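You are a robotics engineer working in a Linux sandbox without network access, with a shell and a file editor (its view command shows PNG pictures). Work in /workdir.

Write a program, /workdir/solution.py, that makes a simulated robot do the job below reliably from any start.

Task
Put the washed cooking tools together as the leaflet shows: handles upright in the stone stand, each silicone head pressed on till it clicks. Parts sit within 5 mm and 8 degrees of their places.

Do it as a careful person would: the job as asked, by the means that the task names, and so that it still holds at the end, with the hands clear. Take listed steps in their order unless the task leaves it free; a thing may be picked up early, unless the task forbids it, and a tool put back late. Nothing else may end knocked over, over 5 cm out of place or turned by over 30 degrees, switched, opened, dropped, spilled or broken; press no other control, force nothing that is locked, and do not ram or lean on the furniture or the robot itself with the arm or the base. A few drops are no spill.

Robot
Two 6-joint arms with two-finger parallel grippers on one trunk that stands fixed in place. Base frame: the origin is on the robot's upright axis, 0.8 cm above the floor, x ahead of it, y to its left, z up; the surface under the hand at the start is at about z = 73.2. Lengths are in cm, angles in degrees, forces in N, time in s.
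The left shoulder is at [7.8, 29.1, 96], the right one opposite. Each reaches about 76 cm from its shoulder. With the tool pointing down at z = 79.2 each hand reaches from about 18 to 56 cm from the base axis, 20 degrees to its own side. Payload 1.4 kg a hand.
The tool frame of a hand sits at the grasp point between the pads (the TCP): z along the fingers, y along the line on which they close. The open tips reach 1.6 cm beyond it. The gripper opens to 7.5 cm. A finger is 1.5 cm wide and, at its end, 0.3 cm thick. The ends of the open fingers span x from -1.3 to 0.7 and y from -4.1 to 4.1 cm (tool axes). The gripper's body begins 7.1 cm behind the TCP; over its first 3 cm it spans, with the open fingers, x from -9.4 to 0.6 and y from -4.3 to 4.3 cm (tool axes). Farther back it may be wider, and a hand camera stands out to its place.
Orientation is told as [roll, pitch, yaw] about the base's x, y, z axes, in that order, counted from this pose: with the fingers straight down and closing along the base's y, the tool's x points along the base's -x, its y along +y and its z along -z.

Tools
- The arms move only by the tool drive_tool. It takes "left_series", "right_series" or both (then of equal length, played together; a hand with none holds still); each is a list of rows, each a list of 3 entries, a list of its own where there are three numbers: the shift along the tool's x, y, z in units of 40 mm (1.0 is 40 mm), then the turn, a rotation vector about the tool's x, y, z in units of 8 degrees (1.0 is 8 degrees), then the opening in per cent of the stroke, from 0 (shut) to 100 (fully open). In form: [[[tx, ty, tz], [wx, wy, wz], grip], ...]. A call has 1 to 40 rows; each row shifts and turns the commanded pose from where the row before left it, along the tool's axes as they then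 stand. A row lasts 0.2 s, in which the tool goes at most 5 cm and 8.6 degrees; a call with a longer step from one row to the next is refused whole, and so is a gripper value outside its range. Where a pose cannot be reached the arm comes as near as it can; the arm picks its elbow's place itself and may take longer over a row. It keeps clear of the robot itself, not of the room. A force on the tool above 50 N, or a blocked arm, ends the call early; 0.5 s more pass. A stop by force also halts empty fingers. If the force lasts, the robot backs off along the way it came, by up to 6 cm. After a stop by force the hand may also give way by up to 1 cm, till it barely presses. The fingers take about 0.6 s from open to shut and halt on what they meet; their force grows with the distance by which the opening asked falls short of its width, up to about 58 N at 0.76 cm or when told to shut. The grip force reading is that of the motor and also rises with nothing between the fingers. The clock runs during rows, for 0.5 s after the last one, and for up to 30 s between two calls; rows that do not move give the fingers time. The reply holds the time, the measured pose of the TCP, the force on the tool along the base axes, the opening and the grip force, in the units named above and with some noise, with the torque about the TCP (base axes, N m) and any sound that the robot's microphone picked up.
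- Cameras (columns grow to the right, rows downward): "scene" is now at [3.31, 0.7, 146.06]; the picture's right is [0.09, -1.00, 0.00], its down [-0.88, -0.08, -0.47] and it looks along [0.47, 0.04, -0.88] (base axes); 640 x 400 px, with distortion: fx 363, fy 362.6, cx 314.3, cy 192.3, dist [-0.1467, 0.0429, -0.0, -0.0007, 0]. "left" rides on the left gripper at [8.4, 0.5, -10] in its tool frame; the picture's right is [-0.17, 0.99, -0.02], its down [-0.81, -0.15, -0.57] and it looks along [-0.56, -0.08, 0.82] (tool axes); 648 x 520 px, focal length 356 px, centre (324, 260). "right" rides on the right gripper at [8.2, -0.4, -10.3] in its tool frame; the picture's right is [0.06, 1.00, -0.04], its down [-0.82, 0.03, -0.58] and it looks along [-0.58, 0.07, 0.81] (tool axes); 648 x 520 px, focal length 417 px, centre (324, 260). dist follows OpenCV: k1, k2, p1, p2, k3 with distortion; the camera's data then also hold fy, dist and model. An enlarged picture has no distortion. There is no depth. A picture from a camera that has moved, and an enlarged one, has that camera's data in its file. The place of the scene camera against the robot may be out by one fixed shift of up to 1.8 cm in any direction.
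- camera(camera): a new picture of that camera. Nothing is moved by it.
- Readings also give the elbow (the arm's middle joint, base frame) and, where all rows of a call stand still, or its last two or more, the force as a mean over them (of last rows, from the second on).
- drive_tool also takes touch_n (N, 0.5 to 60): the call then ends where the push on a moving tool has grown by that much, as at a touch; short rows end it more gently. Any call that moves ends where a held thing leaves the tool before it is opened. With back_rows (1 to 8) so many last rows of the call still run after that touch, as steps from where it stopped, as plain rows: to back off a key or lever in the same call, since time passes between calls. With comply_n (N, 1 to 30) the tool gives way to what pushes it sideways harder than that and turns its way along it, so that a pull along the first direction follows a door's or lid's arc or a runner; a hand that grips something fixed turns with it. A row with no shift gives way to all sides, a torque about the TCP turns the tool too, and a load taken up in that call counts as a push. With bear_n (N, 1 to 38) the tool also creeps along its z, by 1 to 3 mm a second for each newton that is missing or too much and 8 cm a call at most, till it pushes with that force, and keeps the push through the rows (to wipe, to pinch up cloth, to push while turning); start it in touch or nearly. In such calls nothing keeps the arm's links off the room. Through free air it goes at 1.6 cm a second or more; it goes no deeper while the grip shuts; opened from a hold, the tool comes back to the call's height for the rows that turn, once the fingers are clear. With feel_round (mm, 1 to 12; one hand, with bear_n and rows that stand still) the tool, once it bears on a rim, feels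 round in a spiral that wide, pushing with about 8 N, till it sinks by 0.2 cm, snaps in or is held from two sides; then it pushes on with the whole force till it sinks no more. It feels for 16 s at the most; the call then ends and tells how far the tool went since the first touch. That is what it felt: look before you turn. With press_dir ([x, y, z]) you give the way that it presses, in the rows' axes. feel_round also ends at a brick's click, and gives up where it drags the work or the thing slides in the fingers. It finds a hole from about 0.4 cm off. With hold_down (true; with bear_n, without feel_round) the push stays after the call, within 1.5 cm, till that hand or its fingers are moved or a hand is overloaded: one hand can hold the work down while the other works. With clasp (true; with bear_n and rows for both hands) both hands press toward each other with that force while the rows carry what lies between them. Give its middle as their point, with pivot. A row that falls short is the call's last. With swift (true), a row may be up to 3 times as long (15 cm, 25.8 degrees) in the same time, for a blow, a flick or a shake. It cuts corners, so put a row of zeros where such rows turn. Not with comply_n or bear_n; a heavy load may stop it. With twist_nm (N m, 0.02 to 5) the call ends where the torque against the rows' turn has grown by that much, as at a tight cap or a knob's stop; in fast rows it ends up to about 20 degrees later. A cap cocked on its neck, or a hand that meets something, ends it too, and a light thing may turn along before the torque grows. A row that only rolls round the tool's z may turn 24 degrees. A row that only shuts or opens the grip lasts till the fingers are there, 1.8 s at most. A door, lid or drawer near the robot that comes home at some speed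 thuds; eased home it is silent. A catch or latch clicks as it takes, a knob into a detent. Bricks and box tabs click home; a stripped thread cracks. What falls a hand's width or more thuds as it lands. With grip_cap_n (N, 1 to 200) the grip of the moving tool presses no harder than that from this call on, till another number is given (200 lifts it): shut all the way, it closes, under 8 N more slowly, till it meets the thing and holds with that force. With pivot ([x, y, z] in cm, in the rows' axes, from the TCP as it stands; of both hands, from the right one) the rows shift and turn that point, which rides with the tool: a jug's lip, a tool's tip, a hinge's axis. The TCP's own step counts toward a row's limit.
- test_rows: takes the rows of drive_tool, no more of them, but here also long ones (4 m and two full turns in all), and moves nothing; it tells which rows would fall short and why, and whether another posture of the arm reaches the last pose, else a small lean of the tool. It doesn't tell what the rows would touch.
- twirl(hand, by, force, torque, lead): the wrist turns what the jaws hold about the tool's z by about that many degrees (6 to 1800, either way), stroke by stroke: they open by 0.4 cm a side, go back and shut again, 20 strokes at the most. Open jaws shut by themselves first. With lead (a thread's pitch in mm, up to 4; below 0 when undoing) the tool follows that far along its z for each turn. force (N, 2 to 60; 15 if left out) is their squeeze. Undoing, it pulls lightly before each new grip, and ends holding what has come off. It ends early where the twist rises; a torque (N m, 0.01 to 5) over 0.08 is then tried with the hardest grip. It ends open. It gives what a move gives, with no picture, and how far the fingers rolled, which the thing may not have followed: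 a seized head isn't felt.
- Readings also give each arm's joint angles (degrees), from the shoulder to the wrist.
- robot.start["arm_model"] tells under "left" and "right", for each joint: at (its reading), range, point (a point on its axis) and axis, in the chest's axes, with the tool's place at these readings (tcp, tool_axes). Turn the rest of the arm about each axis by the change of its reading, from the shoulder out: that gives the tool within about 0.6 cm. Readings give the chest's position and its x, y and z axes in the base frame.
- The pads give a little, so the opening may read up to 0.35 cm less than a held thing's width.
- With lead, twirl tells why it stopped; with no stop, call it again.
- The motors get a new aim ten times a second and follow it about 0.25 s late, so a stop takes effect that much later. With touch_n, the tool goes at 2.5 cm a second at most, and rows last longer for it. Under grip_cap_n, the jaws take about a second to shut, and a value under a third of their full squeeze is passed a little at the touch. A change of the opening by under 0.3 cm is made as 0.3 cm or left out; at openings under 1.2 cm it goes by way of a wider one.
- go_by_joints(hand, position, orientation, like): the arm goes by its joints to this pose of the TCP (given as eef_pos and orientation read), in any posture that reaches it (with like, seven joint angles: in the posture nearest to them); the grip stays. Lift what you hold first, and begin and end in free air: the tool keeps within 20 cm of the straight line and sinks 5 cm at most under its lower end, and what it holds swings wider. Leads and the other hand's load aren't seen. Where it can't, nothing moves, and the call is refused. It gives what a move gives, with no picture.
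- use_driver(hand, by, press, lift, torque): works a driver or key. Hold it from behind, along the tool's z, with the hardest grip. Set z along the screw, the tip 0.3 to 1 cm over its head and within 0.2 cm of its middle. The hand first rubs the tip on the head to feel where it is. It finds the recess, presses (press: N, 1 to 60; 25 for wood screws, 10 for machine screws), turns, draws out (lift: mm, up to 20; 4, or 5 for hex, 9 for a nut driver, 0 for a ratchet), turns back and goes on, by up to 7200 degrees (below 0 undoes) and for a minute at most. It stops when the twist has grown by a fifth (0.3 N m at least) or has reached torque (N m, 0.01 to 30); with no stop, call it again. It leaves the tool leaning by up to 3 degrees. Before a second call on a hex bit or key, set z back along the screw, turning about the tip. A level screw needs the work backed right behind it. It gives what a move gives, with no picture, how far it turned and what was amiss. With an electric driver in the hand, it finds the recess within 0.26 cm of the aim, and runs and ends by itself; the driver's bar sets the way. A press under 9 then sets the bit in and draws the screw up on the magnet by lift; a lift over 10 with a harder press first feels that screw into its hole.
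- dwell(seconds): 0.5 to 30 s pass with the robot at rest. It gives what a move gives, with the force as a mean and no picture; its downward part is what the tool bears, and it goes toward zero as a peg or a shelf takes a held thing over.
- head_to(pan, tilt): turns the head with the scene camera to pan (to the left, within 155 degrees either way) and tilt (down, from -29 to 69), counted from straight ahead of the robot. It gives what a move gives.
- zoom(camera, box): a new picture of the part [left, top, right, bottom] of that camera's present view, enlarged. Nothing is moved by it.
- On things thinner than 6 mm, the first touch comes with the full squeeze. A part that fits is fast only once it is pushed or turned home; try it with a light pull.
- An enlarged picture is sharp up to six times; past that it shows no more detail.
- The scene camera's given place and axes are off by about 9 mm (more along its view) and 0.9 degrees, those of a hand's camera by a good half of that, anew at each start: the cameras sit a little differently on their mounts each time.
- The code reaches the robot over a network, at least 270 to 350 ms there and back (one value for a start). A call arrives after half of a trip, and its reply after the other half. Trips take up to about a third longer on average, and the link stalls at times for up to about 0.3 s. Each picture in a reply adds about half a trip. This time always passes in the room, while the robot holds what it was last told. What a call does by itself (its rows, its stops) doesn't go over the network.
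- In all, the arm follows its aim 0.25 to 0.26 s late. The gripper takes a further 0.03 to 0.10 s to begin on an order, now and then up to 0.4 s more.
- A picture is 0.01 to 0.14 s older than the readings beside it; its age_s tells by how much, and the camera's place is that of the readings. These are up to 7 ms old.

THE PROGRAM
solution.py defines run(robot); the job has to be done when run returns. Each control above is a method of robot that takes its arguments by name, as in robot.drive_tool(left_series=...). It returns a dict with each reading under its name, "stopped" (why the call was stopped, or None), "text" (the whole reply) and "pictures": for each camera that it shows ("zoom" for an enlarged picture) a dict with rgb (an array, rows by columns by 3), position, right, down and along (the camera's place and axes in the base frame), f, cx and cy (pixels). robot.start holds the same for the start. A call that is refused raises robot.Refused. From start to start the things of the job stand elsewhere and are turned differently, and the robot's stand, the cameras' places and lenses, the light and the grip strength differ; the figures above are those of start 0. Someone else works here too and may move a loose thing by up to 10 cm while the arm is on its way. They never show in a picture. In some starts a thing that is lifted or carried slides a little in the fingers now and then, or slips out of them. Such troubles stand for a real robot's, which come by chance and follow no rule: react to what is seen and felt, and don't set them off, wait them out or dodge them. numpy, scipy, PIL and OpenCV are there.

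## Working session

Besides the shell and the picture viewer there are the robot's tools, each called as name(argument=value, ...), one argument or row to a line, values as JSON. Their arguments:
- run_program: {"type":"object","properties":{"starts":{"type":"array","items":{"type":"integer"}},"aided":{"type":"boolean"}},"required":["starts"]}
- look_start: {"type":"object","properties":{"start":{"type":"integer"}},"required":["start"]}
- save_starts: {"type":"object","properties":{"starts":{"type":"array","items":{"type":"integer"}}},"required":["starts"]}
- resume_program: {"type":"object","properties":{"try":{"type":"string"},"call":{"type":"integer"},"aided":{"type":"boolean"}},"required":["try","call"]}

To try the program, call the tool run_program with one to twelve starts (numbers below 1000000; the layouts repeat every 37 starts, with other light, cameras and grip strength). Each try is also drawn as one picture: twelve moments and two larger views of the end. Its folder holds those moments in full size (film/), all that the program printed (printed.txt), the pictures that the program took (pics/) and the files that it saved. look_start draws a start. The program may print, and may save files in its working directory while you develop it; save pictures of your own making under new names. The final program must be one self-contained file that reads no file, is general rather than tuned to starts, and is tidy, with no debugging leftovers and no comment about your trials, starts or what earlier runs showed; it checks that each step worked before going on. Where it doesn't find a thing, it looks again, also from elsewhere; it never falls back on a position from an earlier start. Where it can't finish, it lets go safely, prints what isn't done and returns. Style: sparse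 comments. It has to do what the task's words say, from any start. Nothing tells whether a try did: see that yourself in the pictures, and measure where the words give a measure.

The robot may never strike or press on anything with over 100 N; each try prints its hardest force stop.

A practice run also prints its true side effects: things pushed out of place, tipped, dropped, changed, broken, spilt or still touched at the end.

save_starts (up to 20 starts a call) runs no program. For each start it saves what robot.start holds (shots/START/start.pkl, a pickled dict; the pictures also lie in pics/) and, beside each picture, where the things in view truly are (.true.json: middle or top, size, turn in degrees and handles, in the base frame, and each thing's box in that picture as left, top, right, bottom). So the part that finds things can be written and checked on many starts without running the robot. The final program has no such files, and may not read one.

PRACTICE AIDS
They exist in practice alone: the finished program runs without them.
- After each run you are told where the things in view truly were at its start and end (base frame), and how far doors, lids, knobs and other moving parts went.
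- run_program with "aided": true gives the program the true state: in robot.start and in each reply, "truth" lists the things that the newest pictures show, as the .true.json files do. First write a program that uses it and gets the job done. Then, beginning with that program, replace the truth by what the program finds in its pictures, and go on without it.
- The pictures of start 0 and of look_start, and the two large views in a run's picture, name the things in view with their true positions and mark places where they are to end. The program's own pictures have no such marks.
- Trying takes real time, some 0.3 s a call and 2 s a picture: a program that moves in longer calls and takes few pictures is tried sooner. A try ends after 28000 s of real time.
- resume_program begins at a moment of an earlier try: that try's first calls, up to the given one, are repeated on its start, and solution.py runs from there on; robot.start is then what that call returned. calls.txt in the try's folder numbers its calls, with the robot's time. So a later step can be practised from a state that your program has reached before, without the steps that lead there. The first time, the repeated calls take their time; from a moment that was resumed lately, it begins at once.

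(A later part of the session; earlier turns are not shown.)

```bash
cd /workdir && cat src/rig.py
```

```text
from space import *

# ---- Moving the arms and taking pictures ----

PARKED = {hand: ik(hand, pose(turn(UP, 20 * side) @ turn(LEFT, -20) @ DOWN, (31, 42 * side, 100)))
          for hand, side in SIDE.items()}
FLEX = np.array([0, 0, 0, 0.1, 0.1, 0.1])
TOUCHING = 2.0


class Rig:
    def __init__(self, robot, world):
        self.robot, self.world, self.reply = robot, world, robot.start
        self.aim, self.grip, self.snaps = dict(world.joints), dict(world.opening), 0
        self.plain = {camera: View(picture, camera, world) for camera, picture in robot.start["pictures"].items()}

    def call(self, control, **arguments):
        try:
            return getattr(self.robot, control)(**arguments)
        except self.robot.Refused as refusal:
            raise Trouble(f"{control} was refused: {refusal}") from refusal

    def drive(self, hand, joints, retreat=True):
        """Plays one row for each set of joint angles; an arm that comes to lean on something goes back a little."""
        for first in range(0, len(joints), 40):
            chunk = np.array([self.aim[hand], *joints[first:first + 40]])
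            poses = fk(hand, chunk)
            rows = [[(step[:3, 3] / 4).tolist(), (np.degrees(rotvec(step)) / 8).tolist(),
                     float(np.clip(self.grip[hand] / STROKE * 100, 0, 100))] for step in inv(poses[:-1]) @ poses[1:]]
            self.reply = self.call("drive_tool", **{hand + "_series": rows})
            self.world.read(self.reply)
            self.snaps += any(sound in str(self.reply.get("heard")) for sound in ("snap", "click"))
            halt = self.reply["stopped"] or "out of reach" in self.reply["text"] and f"the {hand} arm falls short"
            self.aim[hand] = self.world.joints[hand] if halt else chunk[-1]
            if retreat and re.search(hand + r" [\w ]+ leant on", self.reply["text"]):
                self.drive(hand, chunk[norm(chunk - self.world.joints[hand]).argmin()::-1][:6], retreat=False)
                halt = f"the {hand} arm has touched something"
            if halt:
                self.restate(hand)
                raise Trouble(halt.split(";")[0])

    def restate(self, hand):
        """Gives the robot the aim outright, since rows only ever add to it."""
        T = fk(hand, self.aim[hand])
        angles = Rotation.from_matrix(T[:3, :3] @ DOWN).as_euler("xyz", degrees=True)
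        with contextlib.suppress(Trouble):
            self.reply = self.call("go_by_joints", hand=hand, position=T[:3, 3].tolist(), orientation=angles.tolist(),
                                   like=self.reply[hand + "_joint angles"])
            self.world.read(self.reply)

    def follow(self, hand, joints, pace=1.0):
        """Goes along a chain of joint angles, easing in and out."""
        fine = np.vstack([np.linspace(a, b, 12) for a, b in zip([self.aim[hand], *joints], joints)])
        poses = fk(hand, fine)
        cm, degrees = apart(poses[:-1], poses[1:])
        run = np.r_[0, np.cumsum(np.max([cm / 3.6, degrees / 7.6, abs(np.diff(fine, axis=0)).max(1) / 9], 0) / pace)]
        for count in itertools.count(1):
            steps = np.minimum(np.arange(count) + 1, count - np.arange(count)).clip(0, 3) / 3
            if steps.sum() >= run[-1]:
                break
        at = np.cumsum(steps) / steps.sum() * run[-1]
        self.drive(hand, np.column_stack([np.interp(at, run, column) for column in fine.T]))

    def travel(self, hand, goal, floor=5.0):
        if leeway(goal) < 0:
            raise Trouble(f"the {hand} arm does not reach")
        if abs(goal - self.world.joints[hand]).max() > 2:
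            self.follow(hand, Space(self.world, hand, surroundings(self.world, floor=floor)).path(goal)[1:])
            cm, degrees = apart(fk(hand, goal), fk(hand, self.world.joints[hand]))
            if cm > 0.45 or degrees > 1.2:
                self.restate(hand)

    def park(self, *hands, floor=7.0):
        for hand in hands or sorted(SIDE, key=lambda hand: bool(self.world.held(hand))):
            self.travel(hand, PARKED[hand], floor)
            if not self.world.held(hand):
                self.grip[hand] = STROKE

    def readings(self, hand, poses):
        """Joint readings for true poses near the present one."""
        world = self.world
        return world.reach(hand, poses) + world.joints[hand] - world.reach(hand, world.place(hand))

    def glide(self, hand, goal, pace=0.35):
        """Goes in a straight line to a true pose."""
        here = self.world.place(hand)
        cm, degrees = apart(here, goal)
        joints = self.readings(hand, between(here, goal, np.linspace(0, 1, int(2 * cm + degrees / 2) + 2)))
        if leeway(joints).min() < min(leeway(joints[0]), 0) - 0.5:
            raise Trouble(f"the {hand} arm does not reach")
        self.follow(hand, joints[1:], pace)

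    def unbent(self, hand):
        """The joint angles, less what the wrist yields beyond its motors' readings."""
        return self.world.joints[hand] - FLEX * (self.aim[hand] - self.world.joints[hand])

    def astray(self, hand, wanted, point):
        """Shift of a point of the tool, and turn, from the present joints to the wanted ones."""
        here, goal = fk(hand, self.unbent(hand)), fk(hand, wanted)
        return apply(goal, point) - apply(here, point), rotvec(goal @ inv(here))

    def steer(self, hand, wanted, point, down=None, newtons=0.0):
        """One small step toward the wanted joints; or only toward their plumb line, going down or pushing harder."""
        now, (offset, twist) = self.world.joints[hand], self.astray(hand, wanted, point)
        step = 0.75 * np.r_[offset, unit(twist) * max(norm(twist) - np.radians(0.4), 0)]
        if down is not None:
            step[2] = -down
        J = jacobian(hand, now, apply(fk(hand, now), point))
        change = np.linalg.solve(J, step).clip(-4, 4) + lead(hand, now, point) * newtons
        self.follow(hand, [self.aim[hand] + change], 0.5)

    def strain(self, hand):
        """Degrees by which the soft wrist is held back from its aim, or the like for a push straight along it."""
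        return max(*abs(self.aim[hand] - self.world.joints[hand])[3:], self.reply[hand + "_contact_force"][2] / 5)

    def relax(self, hand):
        """Takes the aim back to where the arm stands, so that it pushes no more."""
        before = np.inf
        while 0.8 < self.strain(hand) < 0.7 * before:
            before = self.strain(hand)
            self.follow(hand, [self.unbent(hand)], 0.3)

    def settle(self, hand, goal, point=(0, 0, 0), within=0.12, stages=1):
        """Goes to a true pose and corrects what is left, or eases off if the hand meets something on the way."""
        for stage in between(self.world.place(hand), goal, np.arange(1, stages + 1) / stages):
            self.glide(hand, stage, 0.3)
            if self.strain(hand) >= TOUCHING:
                break
        wanted = self.readings(hand, goal)
        for _ in range(5):
            if self.strain(hand) < TOUCHING and norm(self.astray(hand, wanted, point)[0]) > within:
                self.steer(hand, wanted, point)
        if self.strain(hand) >= TOUCHING:
            self.relax(hand)

    def fingers(self, hand, opening):
        self.grip[hand] = opening
        self.drive(hand, [self.aim[hand]] * 2)

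    def turn_head(self, pan, tilt):
        self.world.read(self.call("head_to", pan=pan, tilt=tilt))
        self.look("scene")

    def look(self, camera, point=None, radius=None):
        """A new picture: the whole view, or enlarged to that radius about a point."""
        if point is None:
            self.plain[camera] = View(self.call("camera", camera=camera)["pictures"][camera], camera, self.world)
            return self.plain[camera]
        plain = self.plain[camera]
        seen = apply(inv(self.lens(camera)), point)
        middle = plain.project(seen)
        if seen[2] < 3 or not plain.shows(middle):
            return None
        half = plain.size * np.clip(radius * plain.f / seen[2] / plain.size[1], 1 / 12, 0.499)
        middle = np.clip(middle, half, plain.size - half)
        reply = self.call("zoom", camera=camera, box=np.round([*(middle - half), *(middle + half)]).tolist())
        return View(reply["pictures"]["zoom"], camera, self.world)

    def looks(self, cameras, point, radius):
        return [view for view in (self.look(camera, point, radius) for camera in cameras) if view]

    def lens(self, camera):
        if camera in SIDE:
            return self.world.place(camera) @ self.world.value[camera, "eye"]
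        return self.world.eye(self.plain[camera])[0]
```

```bash
cd /workdir && cat dev/tr.sh; W=230 sh dev/tr.sh 026_start80 440 515
```

```text
#!/bin/bash
# tr.sh run from to [grep -v pattern]
awk -v a=$2 -v b=$3 '($1>=a && $1<=b)' /workdir/runs/$1/trace.txt | grep -v "${4:-zzzz}" | sed "s/{'stops so far[^}]*}//; s/  */ /g" | cut -c1-${W:-130}
 440 666 fit green r145:0.99 s103:0.93 S3
 440 666 HOLD [-0.08 0.06 0. ] [ 0.8 0.1 -1.7]
 440 666 PASS_ON green
 440 666 ENTER green
 441 666 fit stand s80:1.00 S0
 441 666 AT stand [43.17 13.29 77.41] -106.3
 441 666 fit yellow s45:0.99 S0
 442 671 . r 12 [ 43. 11.5 103.6] lag [ 0.24 -0.02 0.01 0.04 0.38 -0.28] F [1.5, 1.8, -1.4] g 0.39 GAP 5.1 1.6@11 1.6 
 442 671 WATCH left
 443 674 . l 10 [34.6 16.5 99.1] lag [-0.72 0.33 -0.03 -0.48 -1.23 -0.05] F [2.3, 0.1, 0.6] g 7.43 GAP 5.9 5.9@0 7.0 
 446 674 fit green r101:1.00 s97:1.00 l137:0.99 S3
 446 674 HOLD [-0.09 0.05 -0.07] [ 0.7 0.2 -1.3]
 446 674 fit stand r40:1.00 s45:1.00 S1
 446 674 AT stand [43.17 13.29 77.41] -106.3
 446 674 fit handle 4 s96:0.90 l155:0.94 S19
 446 674 LEAN handle 4 [-0.1 0.2] z -0.16
 446 674 MISS green [ 0.36 -0. 4.65] [-1.3 -0.6 1. ] doubt 0.065
 447 678 . r 5 [ 42.9 11.7 101.9] lag [ 0.09 -0.29 0.12 -0.53 0.18 0.11] F [7.4, 5.6, 2.5] g 0.39 
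 448 679 . r 1 [ 43. 11.8 102.4] lag [ 0.16 -0. 0.02 -0.25 0.27 0.13] F [-3.4, -3.5, -3.2] g 0.39 
 449 680 . r 1 [ 43. 11.8 102.3] lag [ 0.18 -0.16 0.45 -0.57 0.37 0.16] F [1.4, 2.1, 1.8] g 0.39 
 449 680 WATCH left
 450 683 . l 14 [40.6 19.2 97.9] lag [-0.07 -0.08 -0.09 0.5 -0.38 -0.54] F [-4.7, -2.5, -1.3] g 7.43 GAP 7.0 3.5@10 4.4 
 453 683 fit green r86:0.99 s95:0.99 l131:0.96 S5
 453 683 HOLD [-0.05 0.03 -0.12] [ 0.6 0.3 -1.2]
 453 683 fit stand r26:1.00 s63:1.00 S1
 453 683 AT stand [43.17 13.29 77.41] -106.3
 453 683 fit handle 4 s71:0.87 l135:0.95 S4
 453 683 LEAN handle 4 [-0.1 0.3] z -0.18
 453 683 MISS green [0. 0.09 3.43] [-0. 0. -0.5] doubt 0.039
 454 686 . r 1 [ 42.9 11.7 101.6] lag [ 0.2 -0.33 0.28 -0.83 0.31 0.12] F [5.9, 4.8, 3.3] g 0.39 
 455 687 . r 1 [ 42.9 11.8 101.6] lag [ 0.11 -0.16 -0.24 -0.52 0.11 0.02] F [0.6, -0.8, -0.9] g 0.39 
 456 688 . r 1 [ 43. 12.1 102.2] lag [ 0.01 -0.08 0.23 -0.3 0.04 -0.11] F [-2.3, -3.1, -2.9] g 0.39 
 457 690 . r 2 [ 42.8 11.8 101.6] lag [-0.05 -0.15 -0.2 -0.32 -0.02 -0.2 ] F [2.3, 2.2, 0.0] g 0.39 
 458 691 . r 1 [ 43. 12. 102.1] lag [-0.1 0.14 -0.28 0.18 -0.19 -0.28] F [-3.9, -2.8, -2.4] g 0.39 
 459 692 . r 1 [ 42.8 11.8 101.6] lag [-0.09 0.02 -0.46 0.01 -0.26 -0.35] F [5.0, 3.5, 1.4] g 0.39 
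 460 693 . r 1 [ 42.8 11.8 101.4] lag [-0.1 0.16 -0.59 0.03 -0.38 -0.48] F [3.4, 2.7, 2.1] g 0.39 
 461 694 . r 1 [ 43. 11.8 101.3] lag [ 0.04 0.18 -0.48 -0.08 -0.24 -0.23] F [2.1, 1.2, 0.7] g 0.39 
 462 695 . r 1 [ 42.9 11.8 100.9] lag [ 0.1 0.22 -0.82 0.05 -0.16 -0.13] F [0.9, 1.2, 0.5] g 0.39 
 465 695 fit green r70:1.00 s97:1.00 l139:0.94 S3
 465 695 HOLD [-0.09 0.05 -0.05] [ 0.8 0.2 -1.2]
 465 695 fit stand r37:1.00 s63:1.00 S1
 465 695 AT stand [43.18 13.29 77.41] -106.3
 465 695 fit handle 4 s56:0.89 l105:0.98 S3
 465 695 LEAN handle 4 [-0.1 0.1] z -0.16
 465 695 MISS green [ 0.02 -0.07 1.95] [-0.3 -0.1 -0.9] doubt 0.044
 465 695 PRESS green
 466 698 . r 1 [ 42.7 11.8 100.9] lag [-0.06 0.02 0.13 -0.16 -0.07 -0.11] F [0.1, 0.6, 1.6] g 0.39 
 467 699 . r 1 [ 42.8 11.6 100.7] lag [ 0.06 0.22 -0.08 0.34 0.13 -0.07] F [-1.4, -1.9, 0.3] g 0.39 
 468 700 . r 1 [ 42.9 11.8 100.6] lag [ 0.02 0.09 0.36 0.84 0.2 -0.07] F [-5.3, -4.9, -1.5] g 0.39 
 469 701 . r 1 [ 43. 11.8 100.6] lag [ 0.1 0.47 -0.14 2.34 0.39 -0.11] F [5.0, 5.3, 6.5] g 0.39 
 470 702 . r 1 [ 42.8 11.8 100.5] lag [-0.01 0.57 -0.14 3.29 0.44 -0.09] F [2.6, 3.5, 6.6] g 0.39 
 471 703 . r 1 [ 42.7 11.6 100.3] lag [-0.06 0.3 0.76 2.92 0.56 -0.03] F [-3.2, -3.3, 2.6] g 0.39 
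 472 704 . r 1 [ 42.8 11.6 100.2] lag [-0.01 0.51 0.63 3.56 0.75 -0.03] F [-2.0, -2.0, 6.2] g 0.39 
 473 705 . r 1 [42.7 11.6 99.8] lag [-0.01 0.7 0.02 4.5 0.92 0.01] F [2.1, 1.1, 7.3] g 0.39 
 474 706 . r 1 [42.7 11.6 99.6] lag [ 0.02 0.65 0.35 4.58 1.18 -0.05] F [-3.8, -3.8, 6.8] g 0.39 
 475 707 . r 1 [42.8 11.6 99.6] lag [ 0.08 0.8 0.36 5.45 1.43 -0.17] F [1.7, 1.7, 12.4] g 0.39 
 476 708 . r 1 [42.8 11.6 99.5] lag [ 0.11 0.86 0.49 6.14 1.64 -0.17] F [1.8, 1.7, 13.5] g 0.39 
 477 709 . r 1 [42.7 11.5 99.4] lag [ 0.1 0.82 0.97 6.13 1.81 -0.18] F [-3.1, -2.6, 9.7] g 0.39 
 478 710 . r 1 [42.8 11.6 99.3] lag [ 0.19 0.8 1.14 6.92 2.16 -0.15] F [0.3, 1.0, 14.7] g 0.39 
 479 711 . r 1 [42.8 11.6 99.2] lag [ 0.13 1.35 0.27 8.71 2.22 -0.11] F [0.7, 1.8, 15.7] g 0.39 
 480 712 . r 1 [42.8 11.6 99.2] lag [ 0.15 1.17 0.83 9.22 2.52 -0.16] F [2.5, 2.6, 15.5] g 0.39 
 481 713 . r 1 [42.7 11.5 99.1] lag [ 0.1 1.45 0.54 10.28 2.66 -0.12] F [0.8, 2.2, 15.7] g 0.39 
 482 714 . r 1 [42.7 11.5 99. ] lag [ 0.04 1.58 0.37 11.45 2.8 -0.04] F [-1.0, -1.2, 16.6] g 0.41 
 483 715 . r 1 [42.7 11.4 98.8] lag [ 0.12 1.46 0.53 12.2 3.05 -0.06] F [2.0, 3.2, 17.5] g 0.39 
 484 716 . r 1 [42.6 11.4 98.7] lag [ 0.09 1.65 0.48 13.06 3.21 0.15] F [3.2, 2.2, 16.0] g 0.39 
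 485 717 . r 1 [42.6 11.5 98.6] lag [-0.01 1.43 1.16 13.35 3.32 0.27] F [2.0, 2.3, 17.9] g 0.39 
 486 718 . r 1 [42.9 11.2 98.4] lag [ 0.31 1.11 1.55 14.07 3.38 0.48] F [2.9, 2.1, 17.9] g 0.39 
 487 719 . r 1 [42.9 11.2 98.2] lag [ 0.28 1.49 1.04 15.36 2.5 0.66] F [5.2, 3.9, 18.8] g 0.39 
 488 720 . r 2 [42.8 11.2 98.1] lag [ 0.31 1.47 1.23 16.03 1.82 0.98] F [5.9, 2.8, 19.0] g 0.39 
 489 722 . r 2 [42.8 11.1 98. ] lag [ 0.36 2.09 0.22 17.83 0.96 1.22] F [6.8, 2.0, 21.0] g 0.39 
 490 723 . r 2 [42.2 10.7 97.1] lag [ 0.3 1.63 0.6 16.34 0.26 1.29] F [3.1, -0.5, 16.9] g 0.41 
 491 726 . r 12 [43. 11.8 98.8] lag [ 0.12 0.84 -0.05 2.62 1.03 -0.73] F [-4.8, -5.6, 8.2] g 0.39 GAP -1.2 -1.3@5 -1.0 
 492 728 . r 4 [42.9 11.9 99.3] lag [ 0.11 0.34 0.16 -0.29 0.5 -0.56] F [3.7, 2.8, 8.5] g 0.39 
 493 729 . r 2 [42.8 11.9 99.4] lag [ 0.03 0.2 -0.11 -0.06 0.36 -0.33] F [1.1, 1.1, 5.0] g 0.39 
 494 730 . r 1 [42.6 11.9 99.5] lag [ 0.08 0.34 -0.46 0.17 0.54 -0.35] F [2.4, 2.1, 3.3] g 0.39 
 494 730 STAND_UP green
 495 732 . r 2 [42.6 11.8 99.5] lag [-0.13 0.36 -0.45 0.03 0.36 -0.36] F [4.3, 4.1, 3.3] g 0.39 
 496 732 . r 1 [42.7 11.6 99.5] lag [-0.04 0.72 -1.08 0.26 0.76 -0.62] F [-8.7, -4.5, -5.8] g 0.39 
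 497 734 . r 1 [42.8 11.6 99.4] lag [ 0.06 0.69 -1.07 0.12 1.14 -0.81] F [-6.4, -4.0, -2.0] g 0.39 
 497 734 LET_GO green
 498 735 . r 2 [43.1 11.7 99.5] lag [ 0.1 0.4 -0.48 0.08 0.63 -0.38] F [-0.7, -0.3, 0.4] g 2.09 
 499 737 . r 8 [ 42. 7.2 103.8] lag [-0.21 -0.15 -0.17 0.56 -0.35 -0.47] F [3.8, 2.7, 1.7] g 2.09 
 502 737 fit stand r33:1.00 s120:0.29 S30
 502 737 fit stand r34:1.00 s144:0.20 S38
 502 737 fit stand r18:1.00 s133:0.75 S18
 502 737 AT stand [40.19 12.58 77.42] -111.3
 502 737 fit handle 4 s36:1.00 l61:0.66 S34
 502 737 fit handle 4 s34:1.00 l75:0.90 S15
 502 737 LEAN handle 4 [-0.1 3.3] z -0.15
 502 737 fit green r167:1.00 s152:0.99 l141:0.99 S36
 502 737 LEAN handle 4 [-0.2 3.5] z -0.15
 502 737 MISS green [ 0.02 -0.02 1.01] [-3.7 -2.6 0.3] doubt 0.037
 502 737 TROUBLE green is not home yet
 502 737 WITHDRAW
 503 742 . r 9 [ 42. 7.2 109.8] lag [ 0.05 0.15 -0.4 0.57 0.11 0.07] F [-6.2, -4.1, -3.9] g 2.09 
 503 742 CATCH_UP
 507 742 fit stand s63:1.00 s45:1.00 s50:1.00 S1
 507 742 AT stand [40.19 12.56 77.42] -111.3
 507 742 fit handle 1 s29:0.99 s23:1.00 S5
 507 742 LEAN handle 1 [0.1 0.5] z -0.03
 507 742 fit handle 2 s69:0.98 s64:1.00 s60:0.93 S8
 507 742 LEAN handle 2 [ 0.2 -0.1] z -0.06
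 507 742 fit handle 3 s25:1.00 s24:0.98 s21:1.00 S8
 507 742 LEAN handle 3 [0.1 0.1] z -0.01
 507 742 fit handle 4 s35:0.99 s33:0.97 s30:1.00 S15
 507 742 LEAN handle 4 [-0.2 3.7] z -0.15
 507 742 fit pink s115:0.99 s103:0.98 S2
 507 742 LEAN handle 1 [-0.1 0.6] z -0.03
 507 742 fit green s130:0.98 s93:0.99 s114:0.99 S4
 507 742 LEAN handle 4 [-0.2 3.6] z -0.15
 507 742 fit yellow s82:0.97 s70:0.95 s72:0.94 S1
 507 742 fit blue s90:0.96 s80:0.98 s65:0.99 S4
 507 742 GRIP_AGAIN green
 508 749 . l 16 [ 31.2 42. 100. ] lag [ 0.02 -0.23 0.16 0.14 0.28 0.2 ] F [3.0, 1.4, 0.6] g 7.43 GAP 4.6 3.1@2 5.7 
 509 753 . r 18 [ 31.1 -41.9 99.7] lag [-0.01 -0.22 -0.54 0.62 0.45 0.19] F [3.0, -0.5, 2.3] g 2.09 GAP 6.2 5.9@17 5.9 
 510 754 . r 2 [ 31.1 -41.9 99.7] lag [-0.05 -0.22 -0.52 0.59 0.44 0.14] F [2.7, -0.9, 1.6] g 2.09 
 510 754 TAKE right green t6.7/30d
 510 754 TROUBLE the right arm does not reach
 510 754 WITHDRAW
 510 754 CATCH_UP
 514 754 fit stand s61:1.00 s44:1.00 s50:1.00 S1
 514 754 AT stand [40.2 12.56 77.41] -111.3
 514 754 fit handle 1 s28:1.00 s24:1.00 S4
 514 754 LEAN handle 1 [0. 0.7] z -0.03
 514 754 fit handle 2 s71:0.92 s65:0.93 s59:0.89 S7
 514 754 LEAN handle 2 [ 0.5 -0.4] z -0.05
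 514 754 fit handle 3 s72:0.74 s67:0.73 s64:0.77 S15
 514 754 fit handle 3 s72:0.77 s61:0.76 s63:0.76 S10
 514 754 LEAN handle 3 [ 0.7 -0.8] z -0.01
 514 754 fit handle 4 s35:0.97 s33:0.95 s30:0.98 S13
 514 754 LEAN handle 4 [-0.2 3.8] z -0.14
 514 754 fit pink s117:0.99 s101:0.97 S0
 514 754 LEAN handle 1 [-0. 0.7] z -0.03
 514 754 fit green s130:0.99 s94:0.98 s112:0.99 S2
 514 754 LEAN handle 4 [-0.2 3.6] z -0.14
 514 754 fit yellow s83:0.98 s68:0.98 s70:0.97 S0
 514 754 fit blue s93:0.98 s80:0.97 s64:0.99 S3
 514 754 GRIP_AGAIN green
 515 758 . r 2 [ 31.1 -41.9 99.7] lag [-0.05 -0.22 -0.52 0.59 0.44 0.14] F [3.0, -1.4, -0.2] g 2.09 
 515 758 TAKE right green t6.7/30d
 515 758 TROUBLE the right arm does not reach
 515 758 WITHDRAW
 515 758 CATCH_UP
```

```bash
cd /workdir && W=200 sh dev/tr.sh 026_start80 535 695 "fit \|LEAN handle [123]\|HOLD"
```

```text
 535 775 . r 2 [ 31. -41.9 99.7] lag [-0.08 0.11 -0.86 0.63 0.06 -0.07] F [-0.8, 0.8, -1.8] g 2.0 
 535 775 TAKE right green to8.1/45d
 536 779 . r 18 [ 40.9 6.3 104. ] lag [ 0.2 -0.02 0.16 0.01 -0.28 -0.39] F [-6.4, -4.3, -3.2] g 2.0 GAP 5.9 1.6@17 1.6 
 537 779 LEAN handle 4 [-0. 3.5] z -0.15
 538 781 . r 2 [ 40.6 6.3 104.2] lag [ 0.14 -0.23 0.04 -0.21 -0.15 -0.17] F [4.7, 1.7, 1.2] g 2.0 
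 539 783 . r 6 [ 41.1 9. 101.4] lag [ 0.13 0.36 -0.63 0.23 0.23 0.25] F [-4.2, -4.8, -1.5] g 2.0 
 540 783 LEAN handle 4 [-0. 3.4] z -0.15
 541 785 . r 2 [ 41.2 9.4 101. ] lag [ 0.07 0.06 -0.04 0.02 0.15 0.09] F [-5.1, -4.5, -2.5] g 2.0 
 542 786 . r 2 [ 41.3 9.8 100.5] lag [ 0.21 0.06 -0.21 -0.14 0.36 0.3 ] F [-3.4, -4.0, -0.3] g 2.0 
 543 787 . r 2 [ 41.4 10.2 100.1] lag [ 0.24 0.09 -0.07 -0.32 0.39 0.3 ] F [-3.5, -4.9, -2.7] g 2.0 
 544 789 . r 2 [41.5 10.8 99.6] lag [ 0.14 -0. -0.16 -0.01 0.38 0.17] F [-3.9, -4.5, -1.7] g 2.0 
 545 790 . r 2 [41.5 10.8 99.7] lag [ 0.09 -0.09 0.17 -0.17 0.25 -0.11] F [-4.6, -5.1, -2.1] g 0.78 
 546 791 . r 2 [41.6 10.8 99.7] lag [ 0.21 -0.2 0.38 -0.35 0.41 0. ] F [-4.6, -3.9, 1.1] g 0.39 
 546 791 GRIP width 0.42 read 0.39 force 59
 546 791 WATCH left
 547 795 . l 11 [31.4 13. 99.8] lag [-0.12 -0.63 0.88 -0.78 -0.35 0.14] F [1.7, -3.1, 2.3] g 7.43 GAP 5.9 4.6@10 4.6 
 550 795 AT stand [40.2 12.58 77.4 ] -111.2
 550 795 LEAN handle 4 [-0.1 3.9] z -0.03
 550 795 MISS green [ 0.11 -0.18 0.91] [-3.3 -3.3 7.2] doubt 0.038
 550 795 PRESS green
 551 797 . r 1 [41.6 11. 99.6] lag [-0.01 0.04 0.05 1.08 0.27 -0.22] F [-4.9, -4.5, -0.1] g 0.39 
 552 798 . r 1 [41.6 10.8 99.7] lag [ 0.06 0.35 -0.15 2.13 0.54 -0.2 ] F [4.6, 4.2, 6.7] g 0.39 
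 553 800 . r 1 [41.5 10.7 99.6] lag [ 0.06 0.65 -0.55 3.29 0.73 -0.34] F [-3.9, -3.2, 1.2] g 0.39 
 554 800 . r 1 [41.6 10.7 99.5] lag [ 0.06 0.34 0.23 3.55 0.93 -0.41] F [-4.2, -3.9, 1.5] g 0.39 
 555 802 . r 1 [41.4 10.7 99.5] lag [-0.09 0.52 0.15 4.35 1. -0.44] F [-3.2, -3.0, 4.9] g 0.39 
 556 803 . r 1 [41.4 10.6 99.4] lag [-0.09 0.6 0.33 4.91 1.19 -0.51] F [2.1, 1.8, 8.7] g 0.39 
 557 804 . r 1 [41.4 10.5 99.3] lag [ 0.01 0.81 0.08 5.68 1.5 -0.56] F [3.9, 2.7, 11.4] g 0.39 
 558 805 . r 1 [41.4 10.5 99.2] lag [ 0.12 0.85 0.21 6.16 1.88 -0.53] F [0.4, -0.1, 12.0] g 0.39 
 559 806 . r 1 [41.3 10.6 99. ] lag [-0.02 0.89 0.35 6.54 1.97 -0.72] F [-3.0, -1.7, 10.5] g 0.39 
 560 807 . r 1 [41.5 10.5 98.9] lag [ 0.07 0.63 0.91 6.73 2.12 -0.74] F [-1.3, -1.0, 10.9] g 0.39 
 561 808 . r 1 [41.6 10.6 98.8] lag [ 0. 0.33 1.56 7.04 2.11 -0.74] F [-1.5, -1.7, 9.5] g 0.39 
 562 809 . r 1 [41.6 10.5 98.7] lag [ 0.14 0.73 0.99 8.15 2.32 -0.7 ] F [2.8, 2.6, 13.1] g 0.39 
 563 810 . r 1 [41.5 10.5 98.5] lag [ 0.19 0.99 0.55 9.17 2.45 -0.64] F [3.5, 2.1, 15.1] g 0.39 
 564 811 . r 1 [41.4 10.5 98.4] lag [ 0.23 1.17 0.32 10.04 2.62 -0.58] F [3.5, 2.7, 13.6] g 0.39 
 565 812 . r 1 [41.2 10.4 98.2] lag [ 0.16 1.38 0.12 10.56 2.71 -0.58] F [3.6, 3.2, 12.9] g 0.39 
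 566 813 . r 1 [41.3 10.4 98. ] lag [ 0.22 1.35 0.28 10.9 2.89 -0.61] F [2.8, 2.2, 14.4] g 0.39 
 567 814 . r 1 [41.3 10.4 97.8] lag [ 0.14 1.31 0.46 11.17 2.94 -0.61] F [1.1, -0.2, 13.0] g 0.39 
 568 815 . r 1 [41.4 10.4 97.6] lag [ 0.17 1.19 0.6 11.53 2.94 -0.75] F [3.5, 3.2, 15.6] g 0.39 
 569 816 . r 1 [41.4 10.3 97.4] lag [ 0.24 1.32 0.47 11.95 2.97 -0.76] F [4.0, 2.9, 14.2] g 0.39 
 570 817 . r 1 [41.4 10.3 97.2] lag [ 0.27 0.9 1.39 11.53 3.02 -0.62] F [4.4, 2.9, 15.6] g 0.39 
 571 820 . r 9 [42.2 11.8 99.1] lag [-0.02 0.74 0.21 3.57 1.19 -0.67] F [2.6, 2.9, 10.9] g 0.39 
 572 822 . r 5 [42.2 12. 99.5] lag [-0.02 0.09 0.31 -0.06 0.48 -0.32] F [2.2, 2.1, 5.9] g 0.39 
 573 823 . r 2 [42.2 12. 99.5] lag [0.1 0.02 0. 0.01 0.17 0.03] F [0.3, 0.5, 2.4] g 0.39 
 573 823 STAND_UP green
 574 825 . r 9 [39.6 11.2 99.8] lag [ 0.09 -0.21 0.09 0.46 0.28 -0.26] F [2.0, 0.1, 1.4] g 0.39 
 574 825 LET_GO green
 575 827 . r 2 [39.6 11.2 99.8] lag [-0. -0.07 -0.1 0.53 0.24 -0.14] F [-1.1, -1.5, -1.9] g 2.0 
 576 829 . r 8 [ 38.2 6.6 103.8] lag [-0.06 -0.36 0.19 0.4 -0.17 -0.3 ] F [2.3, 3.9, 0.9] g 2.0 
 579 829 AT stand [40.2 12.56 77.4 ] -111.2
 579 829 LEAN handle 4 [-0.2 1. ] z -0.03
 579 829 LEAN handle 4 [-0.1 0.7] z -0.03
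 579 829 MISS green [ 0.02 -0.02 0.88] [-2. -2. 1.4] doubt 0.037
 579 829 TROUBLE green is not home yet
 579 829 WITHDRAW
 580 833 . r 7 [ 37.4 4.1 109. ] lag [-0.14 -0.03 -0.4 0.47 -0.31 -0.33] F [0.3, 1.4, -1.9] g 2.0 
 580 833 CATCH_UP
 584 833 AT stand [40.2 12.57 77.41] -111.2
 584 833 LEAN handle 4 [-0.2 0.6] z -0.04
 584 833 LEAN handle 4 [-0.1 0.5] z -0.03
 584 833 GRIP_AGAIN green
 585 839 . l 11 [ 31. 42. 100.] lag [-0.07 0.34 -0.23 0.2 -0.13 -0.17] F [-2.3, -1.8, -2.4] g 7.43 GAP 5.2 5.2@0 5.7 
 586 843 . r 17 [ 31.2 -41.9 100. ] lag [-0.33 -0.3 0.27 0.13 0.03 -0.22] F [3.0, -1.7, 1.8] g 2.0 GAP 7.1 5.9@16 5.9 
 587 844 . r 2 [ 31.2 -41.9 100. ] lag [-0.33 -0.3 0.27 0.13 0.03 -0.22] F [2.9, -0.6, 0.7] g 2.0 
 587 844 TAKE right green to8.1/45d
 588 849 . r 18 [ 38.8 6.6 103.9] lag [ 0.1 0.32 -0.71 0.08 -0.27 -0.22] F [-3.9, -2.8, -1.8] g 2.0 GAP 6.0 1.6@16 1.6 
 589 849 LEAN handle 4 [-0.1 0.6] z -0.03
 590 851 . r 2 [ 39. 6.7 104.2] lag [ 0.17 0.43 -1.31 0.83 -0.14 -0.3 ] F [1.2, 1.5, 1.1] g 2.0 
 591 853 . r 6 [ 39.7 9.4 101.6] lag [-0.02 -0.02 0.4 -0.73 0.02 -0.14] F [-4.3, -3.5, -1.5] g 2.0 
 592 853 LEAN handle 4 [-0.1 0.5] z -0.03
 593 854 . r 2 [ 39.8 9.7 101.3] lag [ 0.12 0.19 0.14 -0.58 0.03 0.1 ] F [-0.3, -1.8, 0.7] g 2.0 
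 594 856 . r 2 [ 39.8 10.3 100.8] lag [-0.03 -0.16 0.59 -0.92 0.01 -0.08] F [-3.8, -4.9, -1.9] g 2.0 
 595 857 . r 2 [ 40. 10.6 100.5] lag [ 0.14 0.39 -0.19 -0.17 0.09 -0.08] F [-0.2, -0.3, 1.7] g 2.0 
 596 858 . r 2 [40.2 11. 99.8] lag [ 0.24 0.18 -0.28 -0.19 0.31 0.03] F [-3.8, -3.6, -1.9] g 2.0 
 597 859 . r 1 [40.2 11.4 99.9] lag [ 0.04 0.02 0.01 0.04 0.23 -0.1 ] F [-4.0, -4.7, -2.7] g 2.0 
 598 860 . r 1 [40.3 11.4 99.9] lag [-0.02 -0.16 0.46 -0.18 0.12 -0.23] F [-1.3, -0.8, 1.4] g 2.0 
 599 861 . r 1 [40.3 11.2 99.7] lag [ 0.11 -0.35 0.59 -0.38 0.19 -0.18] F [1.4, 2.1, 1.1] g 2.0 
 600 862 . r 1 [40.2 11.2 99.6] lag [ 0.03 -0.34 0.13 -0.12 0.09 -0.25] F [3.8, 4.5, 1.1] g 2.0 
 601 863 . r 1 [40.2 11.3 99.9] lag [-0.02 -0.1 -0.14 0.19 0.13 -0.31] F [-0.4, 0.1, -2.7] g 2.0 
 602 865 . r 2 [ 40.3 11.2 100.1] lag [ 0.08 -0.15 0.32 -0.13 0.21 -0.2 ] F [-2.1, -1.1, -2.2] g 0.78 
 603 866 . r 2 [ 40.2 11.2 100.1] lag [ 0.09 0.06 -0.07 0.13 0.25 -0.23] F [-2.6, -3.2, 0.3] g 0.37 
 603 866 GRIP width 0.42 read 0.37 force 59
 603 866 WATCH left
 604 870 . l 13 [33.2 18.2 99.2] lag [-0.04 0.01 -0.15 -0.09 -0.64 -0.47] F [2.1, 0.8, 1.2] g 7.43 GAP 5.8 5.8@0 6.4 
 607 870 AT stand [40.22 12.59 77.4 ] -111.2
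 607 870 LEAN handle 4 [0.1 0.4] z 0.01
 607 870 MISS green [ 0.04 -0.07 0.84] [-2.7 -2.4 4. ] doubt 0.048
 607 870 PRESS green
 608 872 . r 1 [ 40.1 11.3 100. ] lag [-0.1 0.17 -0.01 0.86 0.2 -0.26] F [-4.2, -4.8, -0.2] g 0.37 
 609 873 . r 1 [ 40.2 11.2 100. ] lag [-0.05 0.29 0.19 1.48 0.32 -0.28] F [1.7, 0.5, 2.7] g 0.37 
 610 874 . r 1 [40.2 11.1 99.9] lag [ 0.06 0.36 0.25 2.21 0.62 -0.38] F [-3.4, -3.7, 1.4] g 0.37 
 611 875 . r 1 [40.2 11.2 99.8] lag [ 0. 0.2 0.77 2.66 0.76 -0.29] F [-3.0, -2.7, 2.8] g 0.37 
 612 876 . r 1 [40.3 11.1 99.8] lag [ 0.1 0.42 0.73 3.45 0.8 -0.3 ] F [-1.7, -2.4, 5.1] g 0.37 
 613 877 . r 1 [40.2 11.1 99.8] lag [ 0.14 0.39 1.01 4.07 1.07 -0.24] F [2.4, 1.9, 10.8] g 0.37 
 614 878 . r 1 [40.1 11.1 99.7] lag [ 0.01 0.58 0.9 4.94 1.18 -0.18] F [2.5, 2.4, 11.7] g 0.37 
 615 880 . r 1 [40. 11.1 99.6] lag [-0.02 0.61 1.02 5.55 1.42 -0.27] F [-2.3, -1.8, 7.8] g 0.37 
 616 881 . r 1 [40.2 11. 99.4] lag [ 0.07 0.91 0.45 7.09 1.54 -0.32] F [-2.1, -2.0, 12.0] g 0.37 
 617 882 . r 1 [40.1 11.1 99.3] lag [-0.03 0.82 0.8 7.71 1.56 -0.36] F [-1.2, -0.4, 11.7] g 0.37 
 618 883 . r 1 [40.1 11. 99.2] lag [-0.04 0.98 0.58 8.86 1.65 -0.42] F [-0.9, -1.1, 10.5] g 0.37 
 619 884 . r 1 [40.2 10.9 99.1] lag [ 0.2 1.03 0.51 9.95 2. -0.4 ] F [2.5, 2.4, 15.3] g 0.37 
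 620 885 . r 1 [40. 11. 99.1] lag [ 0.07 1.04 0.7 10.77 2.1 -0.25] F [3.2, 3.2, 15.3] g 0.37 
 621 886 . r 1 [40. 11. 99.] lag [ 0.06 0.95 1.12 11.32 2.32 -0.21] F [0.4, -0.5, 12.6] g 0.37 
 622 887 . r 1 [40.1 10.8 98.8] lag [ 0.06 1.11 0.76 12.57 2.09 -0.2 ] F [3.3, 2.7, 14.8] g 0.37 
 623 888 . r 1 [40. 10.7 98.7] lag [ 0.17 1.12 0.88 13.07 2.25 0.08] F [3.7, 2.3, 15.2] g 0.37 
 624 889 . r 1 [40.1 10.6 98.5] lag [ 0.24 1.12 0.93 13.76 1.67 0.08] F [2.1, 0.8, 14.8] g 0.37 
 625 890 . r 1 [40.1 10.6 98.3] lag [ 0.23 1.2 1.01 14.24 1.06 0.34] F [2.7, 0.7, 15.3] g 0.37 
 626 891 . r 1 [40.1 10.6 98.1] lag [ 0.33 1.45 0.72 15.03 0.65 0.78] F [3.9, 1.1, 17.8] g 0.37 
 627 892 . r 1 [40.1 10.6 98. ] lag [ 0.49 1.1 1.53 14.89 0.24 1.15] F [4.1, -1.4, 16.2] g 0.37 
 628 893 . r 1 [39. 10.2 97. ] lag [ 0.37 0.93 1.25 13.27 0.61 0.48] F [4.6, -0.4, 15.0] g 0.37 
 629 896 . r 10 [39.9 11.7 99. ] lag [-0.03 0.54 0.98 2.63 0.91 -1. ] F [-0.1, -2.2, 12.0] g 0.37 GAP -1.5 -1.6@1 -0.7 
 630 898 . r 5 [39.8 11.9 99.6] lag [ 0.07 0.26 0.47 -0.35 0.64 -0.67] F [-4.1, -5.0, 3.9] g 0.37 
 630 898 STAND_UP green
 631 899 . r 4 [39.8 11.3 99.8] lag [ 0. -0.28 0.64 -0.14 0.07 -0.29] F [3.0, 3.1, 4.3] g 0.37 
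 632 900 . r 1 [39.8 11.2 99.8] lag [ 0.08 -0.11 0.48 0.18 0.13 -0.34] F [2.7, 4.2, 5.4] g 0.35 
 632 900 LET_GO green
 633 902 . r 2 [39.8 11.2 99.7] lag [ 0.09 -0.1 0.28 0.26 0.11 -0.3 ] F [1.7, 1.8, 2.3] g 1.96 
 634 904 . r 8 [ 38.6 6.6 103.8] lag [ 0.03 -0.37 0.02 0.33 -0.14 -0.2 ] F [-2.9, -0.4, -2.1] g 1.96 
 637 904 AT stand [37.82 12.27 77.4 ] -115.6
 637 904 LEAN handle 4 [-3. 3.3] z 0.07
 637 904 LEAN handle 4 [-3.1 3.5] z 0.07
 637 904 MISS green [ 0.02 -0.02 0.79] [-3.1 -2. 0.7] doubt 0.037
 637 904 TROUBLE green is not home yet
 637 904 WITHDRAW
 638 908 . r 7 [ 38.2 4.2 109.2] lag [ 0.09 -0.08 -0.2 0.51 -0.16 -0.22] F [0.2, 2.0, -0.1] g 1.96 
 638 908 CATCH_UP
 642 908 AT stand [37.8 12.26 77.4 ] -115.6
 642 908 LEAN handle 4 [-3.1 3.6] z 0.07
 642 908 LEAN handle 4 [-3.1 3.6] z 0.07
 642 908 GRIP_AGAIN green
 643 914 . l 13 [ 31. 41.9 100. ] lag [-0.13 0.33 -0.3 0.26 0.19 0.15] F [-3.5, -0.9, -2.8] g 7.43 GAP 5.2 4.9@1 5.7 
 644 919 . r 17 [ 31.2 -41.8 100. ] lag [-0.28 -0.2 0.09 0.09 0.27 -0.07] F [2.9, -1.6, 1.2] g 1.96 GAP 6.7 5.9@16 5.9 
 645 920 . r 2 [ 31. -41.8 100. ] lag [-0.08 0.01 -0.1 0.05 0.4 0.02] F [2.9, -0.7, 1.7] g 2.35 
 645 920 TAKE right green to5.7/30d
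 646 924 . r 17 [ 37.5 5.8 102.8] lag [ 0.09 -0.32 0.39 0.12 -0.24 -0.15] F [-6.5, -5.4, -3.3] g 2.35 GAP 5.9 1.7@16 1.7 
 647 924 LEAN handle 4 [-3. 3.5] z 0.07
 648 926 . r 2 [ 37.5 5.8 102.9] lag [ 0.21 -0.66 0.45 -0.14 -0.06 0.16] F [0.8, 0.0, -2.0] g 2.35 
 649 928 . r 6 [37.8 7.4 99.8] lag [ 0.36 -0.67 1.45 -1.11 0.39 0.49] F [-3.0, -3.1, -1.7] g 2.35 
 650 928 LEAN handle 4 [-3. 3.4] z 0.08
 651 930 . r 2 [37.8 7.6 99.3] lag [ 0.15 -0.16 0.45 -0.39 0.04 0.04] F [2.4, 2.1, 3.3] g 2.35 
 652 931 . r 2 [37.8 8. 98.8] lag [ 0.11 -0.42 1.08 -0.74 0.07 -0.03] F [3.1, 2.7, 1.9] g 2.35 
 653 932 . r 2 [37.8 8.3 98. ] lag [ 0.17 -0.37 0.71 -0.64 0.18 0.04] F [1.7, 0.5, 1.7] g 2.35 
 654 934 . r 2 [37.8 8.6 97.5] lag [ 0.17 -0.38 0.71 -0.62 0.24 0.01] F [2.8, 2.7, 1.9] g 2.35 
 655 935 . r 2 [37.8 8.6 97.2] lag [ 0.19 -0.13 -0.46 0.39 0.28 0.01] F [5.7, 4.6, 2.0] g 1.06 
 656 937 . r 2 [37.8 8.6 97.2] lag [ 0.19 -0.13 -0.49 0.38 0.32 0.11] F [-0.4, -0.1, 0.1] g 0.71 
 656 937 GRIP width 0.65 read 0.71 force 59
 656 937 WATCH left
 657 940 . l 13 [35.2 18.7 95.7] lag [-0.08 0.4 0.6 -1.13 -0.84 0.39] F [-0.4, 1.5, 1.3] g 7.43 GAP 5.8 3.5@9 4.0 
 660 940 AT stand [37.84 12.29 77.4 ] -115.6
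 660 940 LEAN handle 4 [-3. 4.] z 0.11
 660 940 MISS green [-0. -0.08 0.81] [-3.5 -2.1 1.1] doubt 0.033
 660 940 PRESS green
 661 943 . r 1 [37.8 8.6 97.2] lag [ 0.17 -0.36 0.32 0.29 0.42 0. ] F [1.2, 0.3, 1.3] g 0.71 
 662 944 . r 1 [37.8 8.6 97.1] lag [ 0.1 0.05 -0.18 1.16 0.59 -0.02] F [4.6, 4.3, 4.2] g 0.71 
 663 945 . r 1 [37.8 8.5 97.1] lag [ 0.13 0.45 -0.54 1.78 0.78 -0.11] F [4.0, 5.0, 6.1] g 0.71 
 664 946 . r 1 [37.7 8.5 97. ] lag [ 0.09 0.57 -0.47 2.15 0.95 -0.16] F [-0.4, -1.1, 2.5] g 0.71 
 665 947 . r 1 [37.8 8.4 96.9] lag [ 0.19 0.91 -0.83 2.82 1.16 -0.19] F [-3.8, -3.3, 4.2] g 0.71 
 666 948 . r 1 [37.7 8.5 96.9] lag [ 0.06 1.02 -0.65 3.12 1.24 -0.23] F [3.3, 2.0, 10.6] g 0.71 
 667 949 . r 1 [37.7 8.4 96.9] lag [ 0.12 1.37 -1.01 3.79 1.44 -0.3 ] F [2.7, 2.7, 11.9] g 0.71 
 668 950 . r 1 [37.7 8.5 96.8] lag [ 0.03 0.81 0.29 3.2 1.54 -0.32] F [-3.3, -4.1, 8.2] g 0.71 
 669 951 . r 1 [37.7 8.5 96.8] lag [-0.05 1.31 -0.25 3.96 1.62 -0.47] F [0.5, -0.5, 13.1] g 0.71 
 670 952 . r 1 [37.7 8.4 96.7] lag [-0.04 1.55 -0.41 4.5 1.82 -0.48] F [1.4, 1.7, 15.9] g 0.71 
 671 953 . r 1 [37.7 8.5 96.7] lag [-0.05 1.17 0.57 4.21 2.02 -0.47] F [1.1, 0.8, 16.3] g 0.71 
 672 954 . r 1 [37.7 8.4 96.6] lag [-0.11 1.33 0.51 4.67 2.04 -0.58] F [-2.6, -3.4, 16.3] g 0.71 
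 673 955 . r 1 [37.8 8.4 96.6] lag [-0.06 1.54 0.42 5.17 2.21 -0.6 ] F [-1.3, -1.8, 17.7] g 0.71 
 674 956 . r 1 [37.8 8.3 96.4] lag [ 0.04 1.34 0.83 5.2 2.48 -0.58] F [-0.5, -0.9, 20.6] g 0.71 
 675 957 . r 1 [37.8 8.3 96.3] lag [ 0.14 1.82 0.24 5.98 2.58 -0.69] F [0.0, -0.1, 21.5] g 0.71 
 676 958 . r 1 [37.8 8.4 96.3] lag [ 0.19 1.52 1.02 5.91 2.85 -0.62] F [-1.8, -3.1, 22.5] g 0.71 
 677 959 . r 1 [37.8 8.3 96.2] lag [ 0.32 1.7 1.07 6.23 2.98 -0.56] F [0.0, 0.1, 23.5] g 0.71 
 678 960 . r 1 [37.6 8.4 96.1] lag [ 0.19 1.76 1.06 6.54 3.11 -0.52] F [-0.8, -2.8, 23.4] g 0.71 
 679 962 . r 1 [37.6 8.3 95.9] lag [ 0.14 1.95 0.76 6.91 3.27 -0.54] F [0.3, -0.6, 23.8] g 0.71 
 680 963 . r 1 [37.5 8.2 95.6] lag [ 0.02 1.96 0.53 7.01 3.25 -0.68] F [-0.1, -0.9, 22.5] g 0.71 {'heard': 'snap'} 
 681 965 . r 7 [37.6 8.6 96.1] lag [ 0.06 0.38 0.29 0.03 0.34 -0.17] F [3.7, 1.9, 8.8] g 0.71 
 682 966 . r 2 [37.6 8.6 96.2] lag [ 0.05 0.13 -0.04 -0.01 0.02 0.05] F [-3.0, -3.6, 1.1] g 0.71 
 682 966 STAND_UP green
 683 969 . r 8 [35.8 8.2 96.3] lag [ 0.12 -0.26 0.46 -0.2 0.17 0.12] F [4.2, 3.4, 2.8] g 0.71 
 683 969 LET_GO green
 684 970 . r 2 [35.8 8.2 96.3] lag [ 0.13 -0.28 0.46 -0.19 0.17 0.13] F [0.6, 0.7, 0.5] g 2.53 
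 685 972 . r 8 [ 35. 5.3 101.7] lag [ 0.07 -0.57 0.24 0.18 -0.21 -0.2 ] F [-0.6, -0.4, -2.7] g 2.53 
 688 972 AT stand [37.82 12.3 77.4 ] -115.6
 688 972 LEAN handle 4 [0. 1.1] z 0.15
 688 972 LEAN handle 4 [-0.1 0.9] z 0.14
 688 972 MISS green [-0.01 -0.01 -0.07] [-0.4 1. 0.3] doubt 0.035
 688 972 PICK yellow
 689 978 . l 13 [ 31.1 41.8 100. ] lag [-0.16 -0.07 -0. 0.05 0.31 -0.25] F [-0.8, -1.2, -2.3] g 7.43 GAP 4.0 3.5@2 5.7 
 690 983 . r 18 [ 31.2 -42.2 99.8] lag [ 0.27 -0.3 -0.16 0.65 0.11 0.25] F [3.2, -1.6, 1.2] g 2.53 GAP 1.4 1.4@0 5.9 
 691 983 AT stand [37.83 12.31 77.4 ] -115.6
 691 983 AT board [ 45.14 -15.83 74.25] 14.2
 692 986 . r 2 [ 31. -42.1 99.8] lag [ 0.3 0.05 -0.58 0.61 0.18 0.18] F [0.1, -1.1, 0.4] g 4.21 
 692 986 TAKE right yellow w0.8/75u
 693 990 . r 20 [45.1 -7. 82.6] lag [-0.07 0.23 0.01 -0.08 -0.2 -0.5 ] F [-5.6, -2.9, 0.1] g 4.21 GAP 5.9 4.1@19 4.1 
 695 990 AT board [ 45.13 -15.81 74.26] 14.2
```

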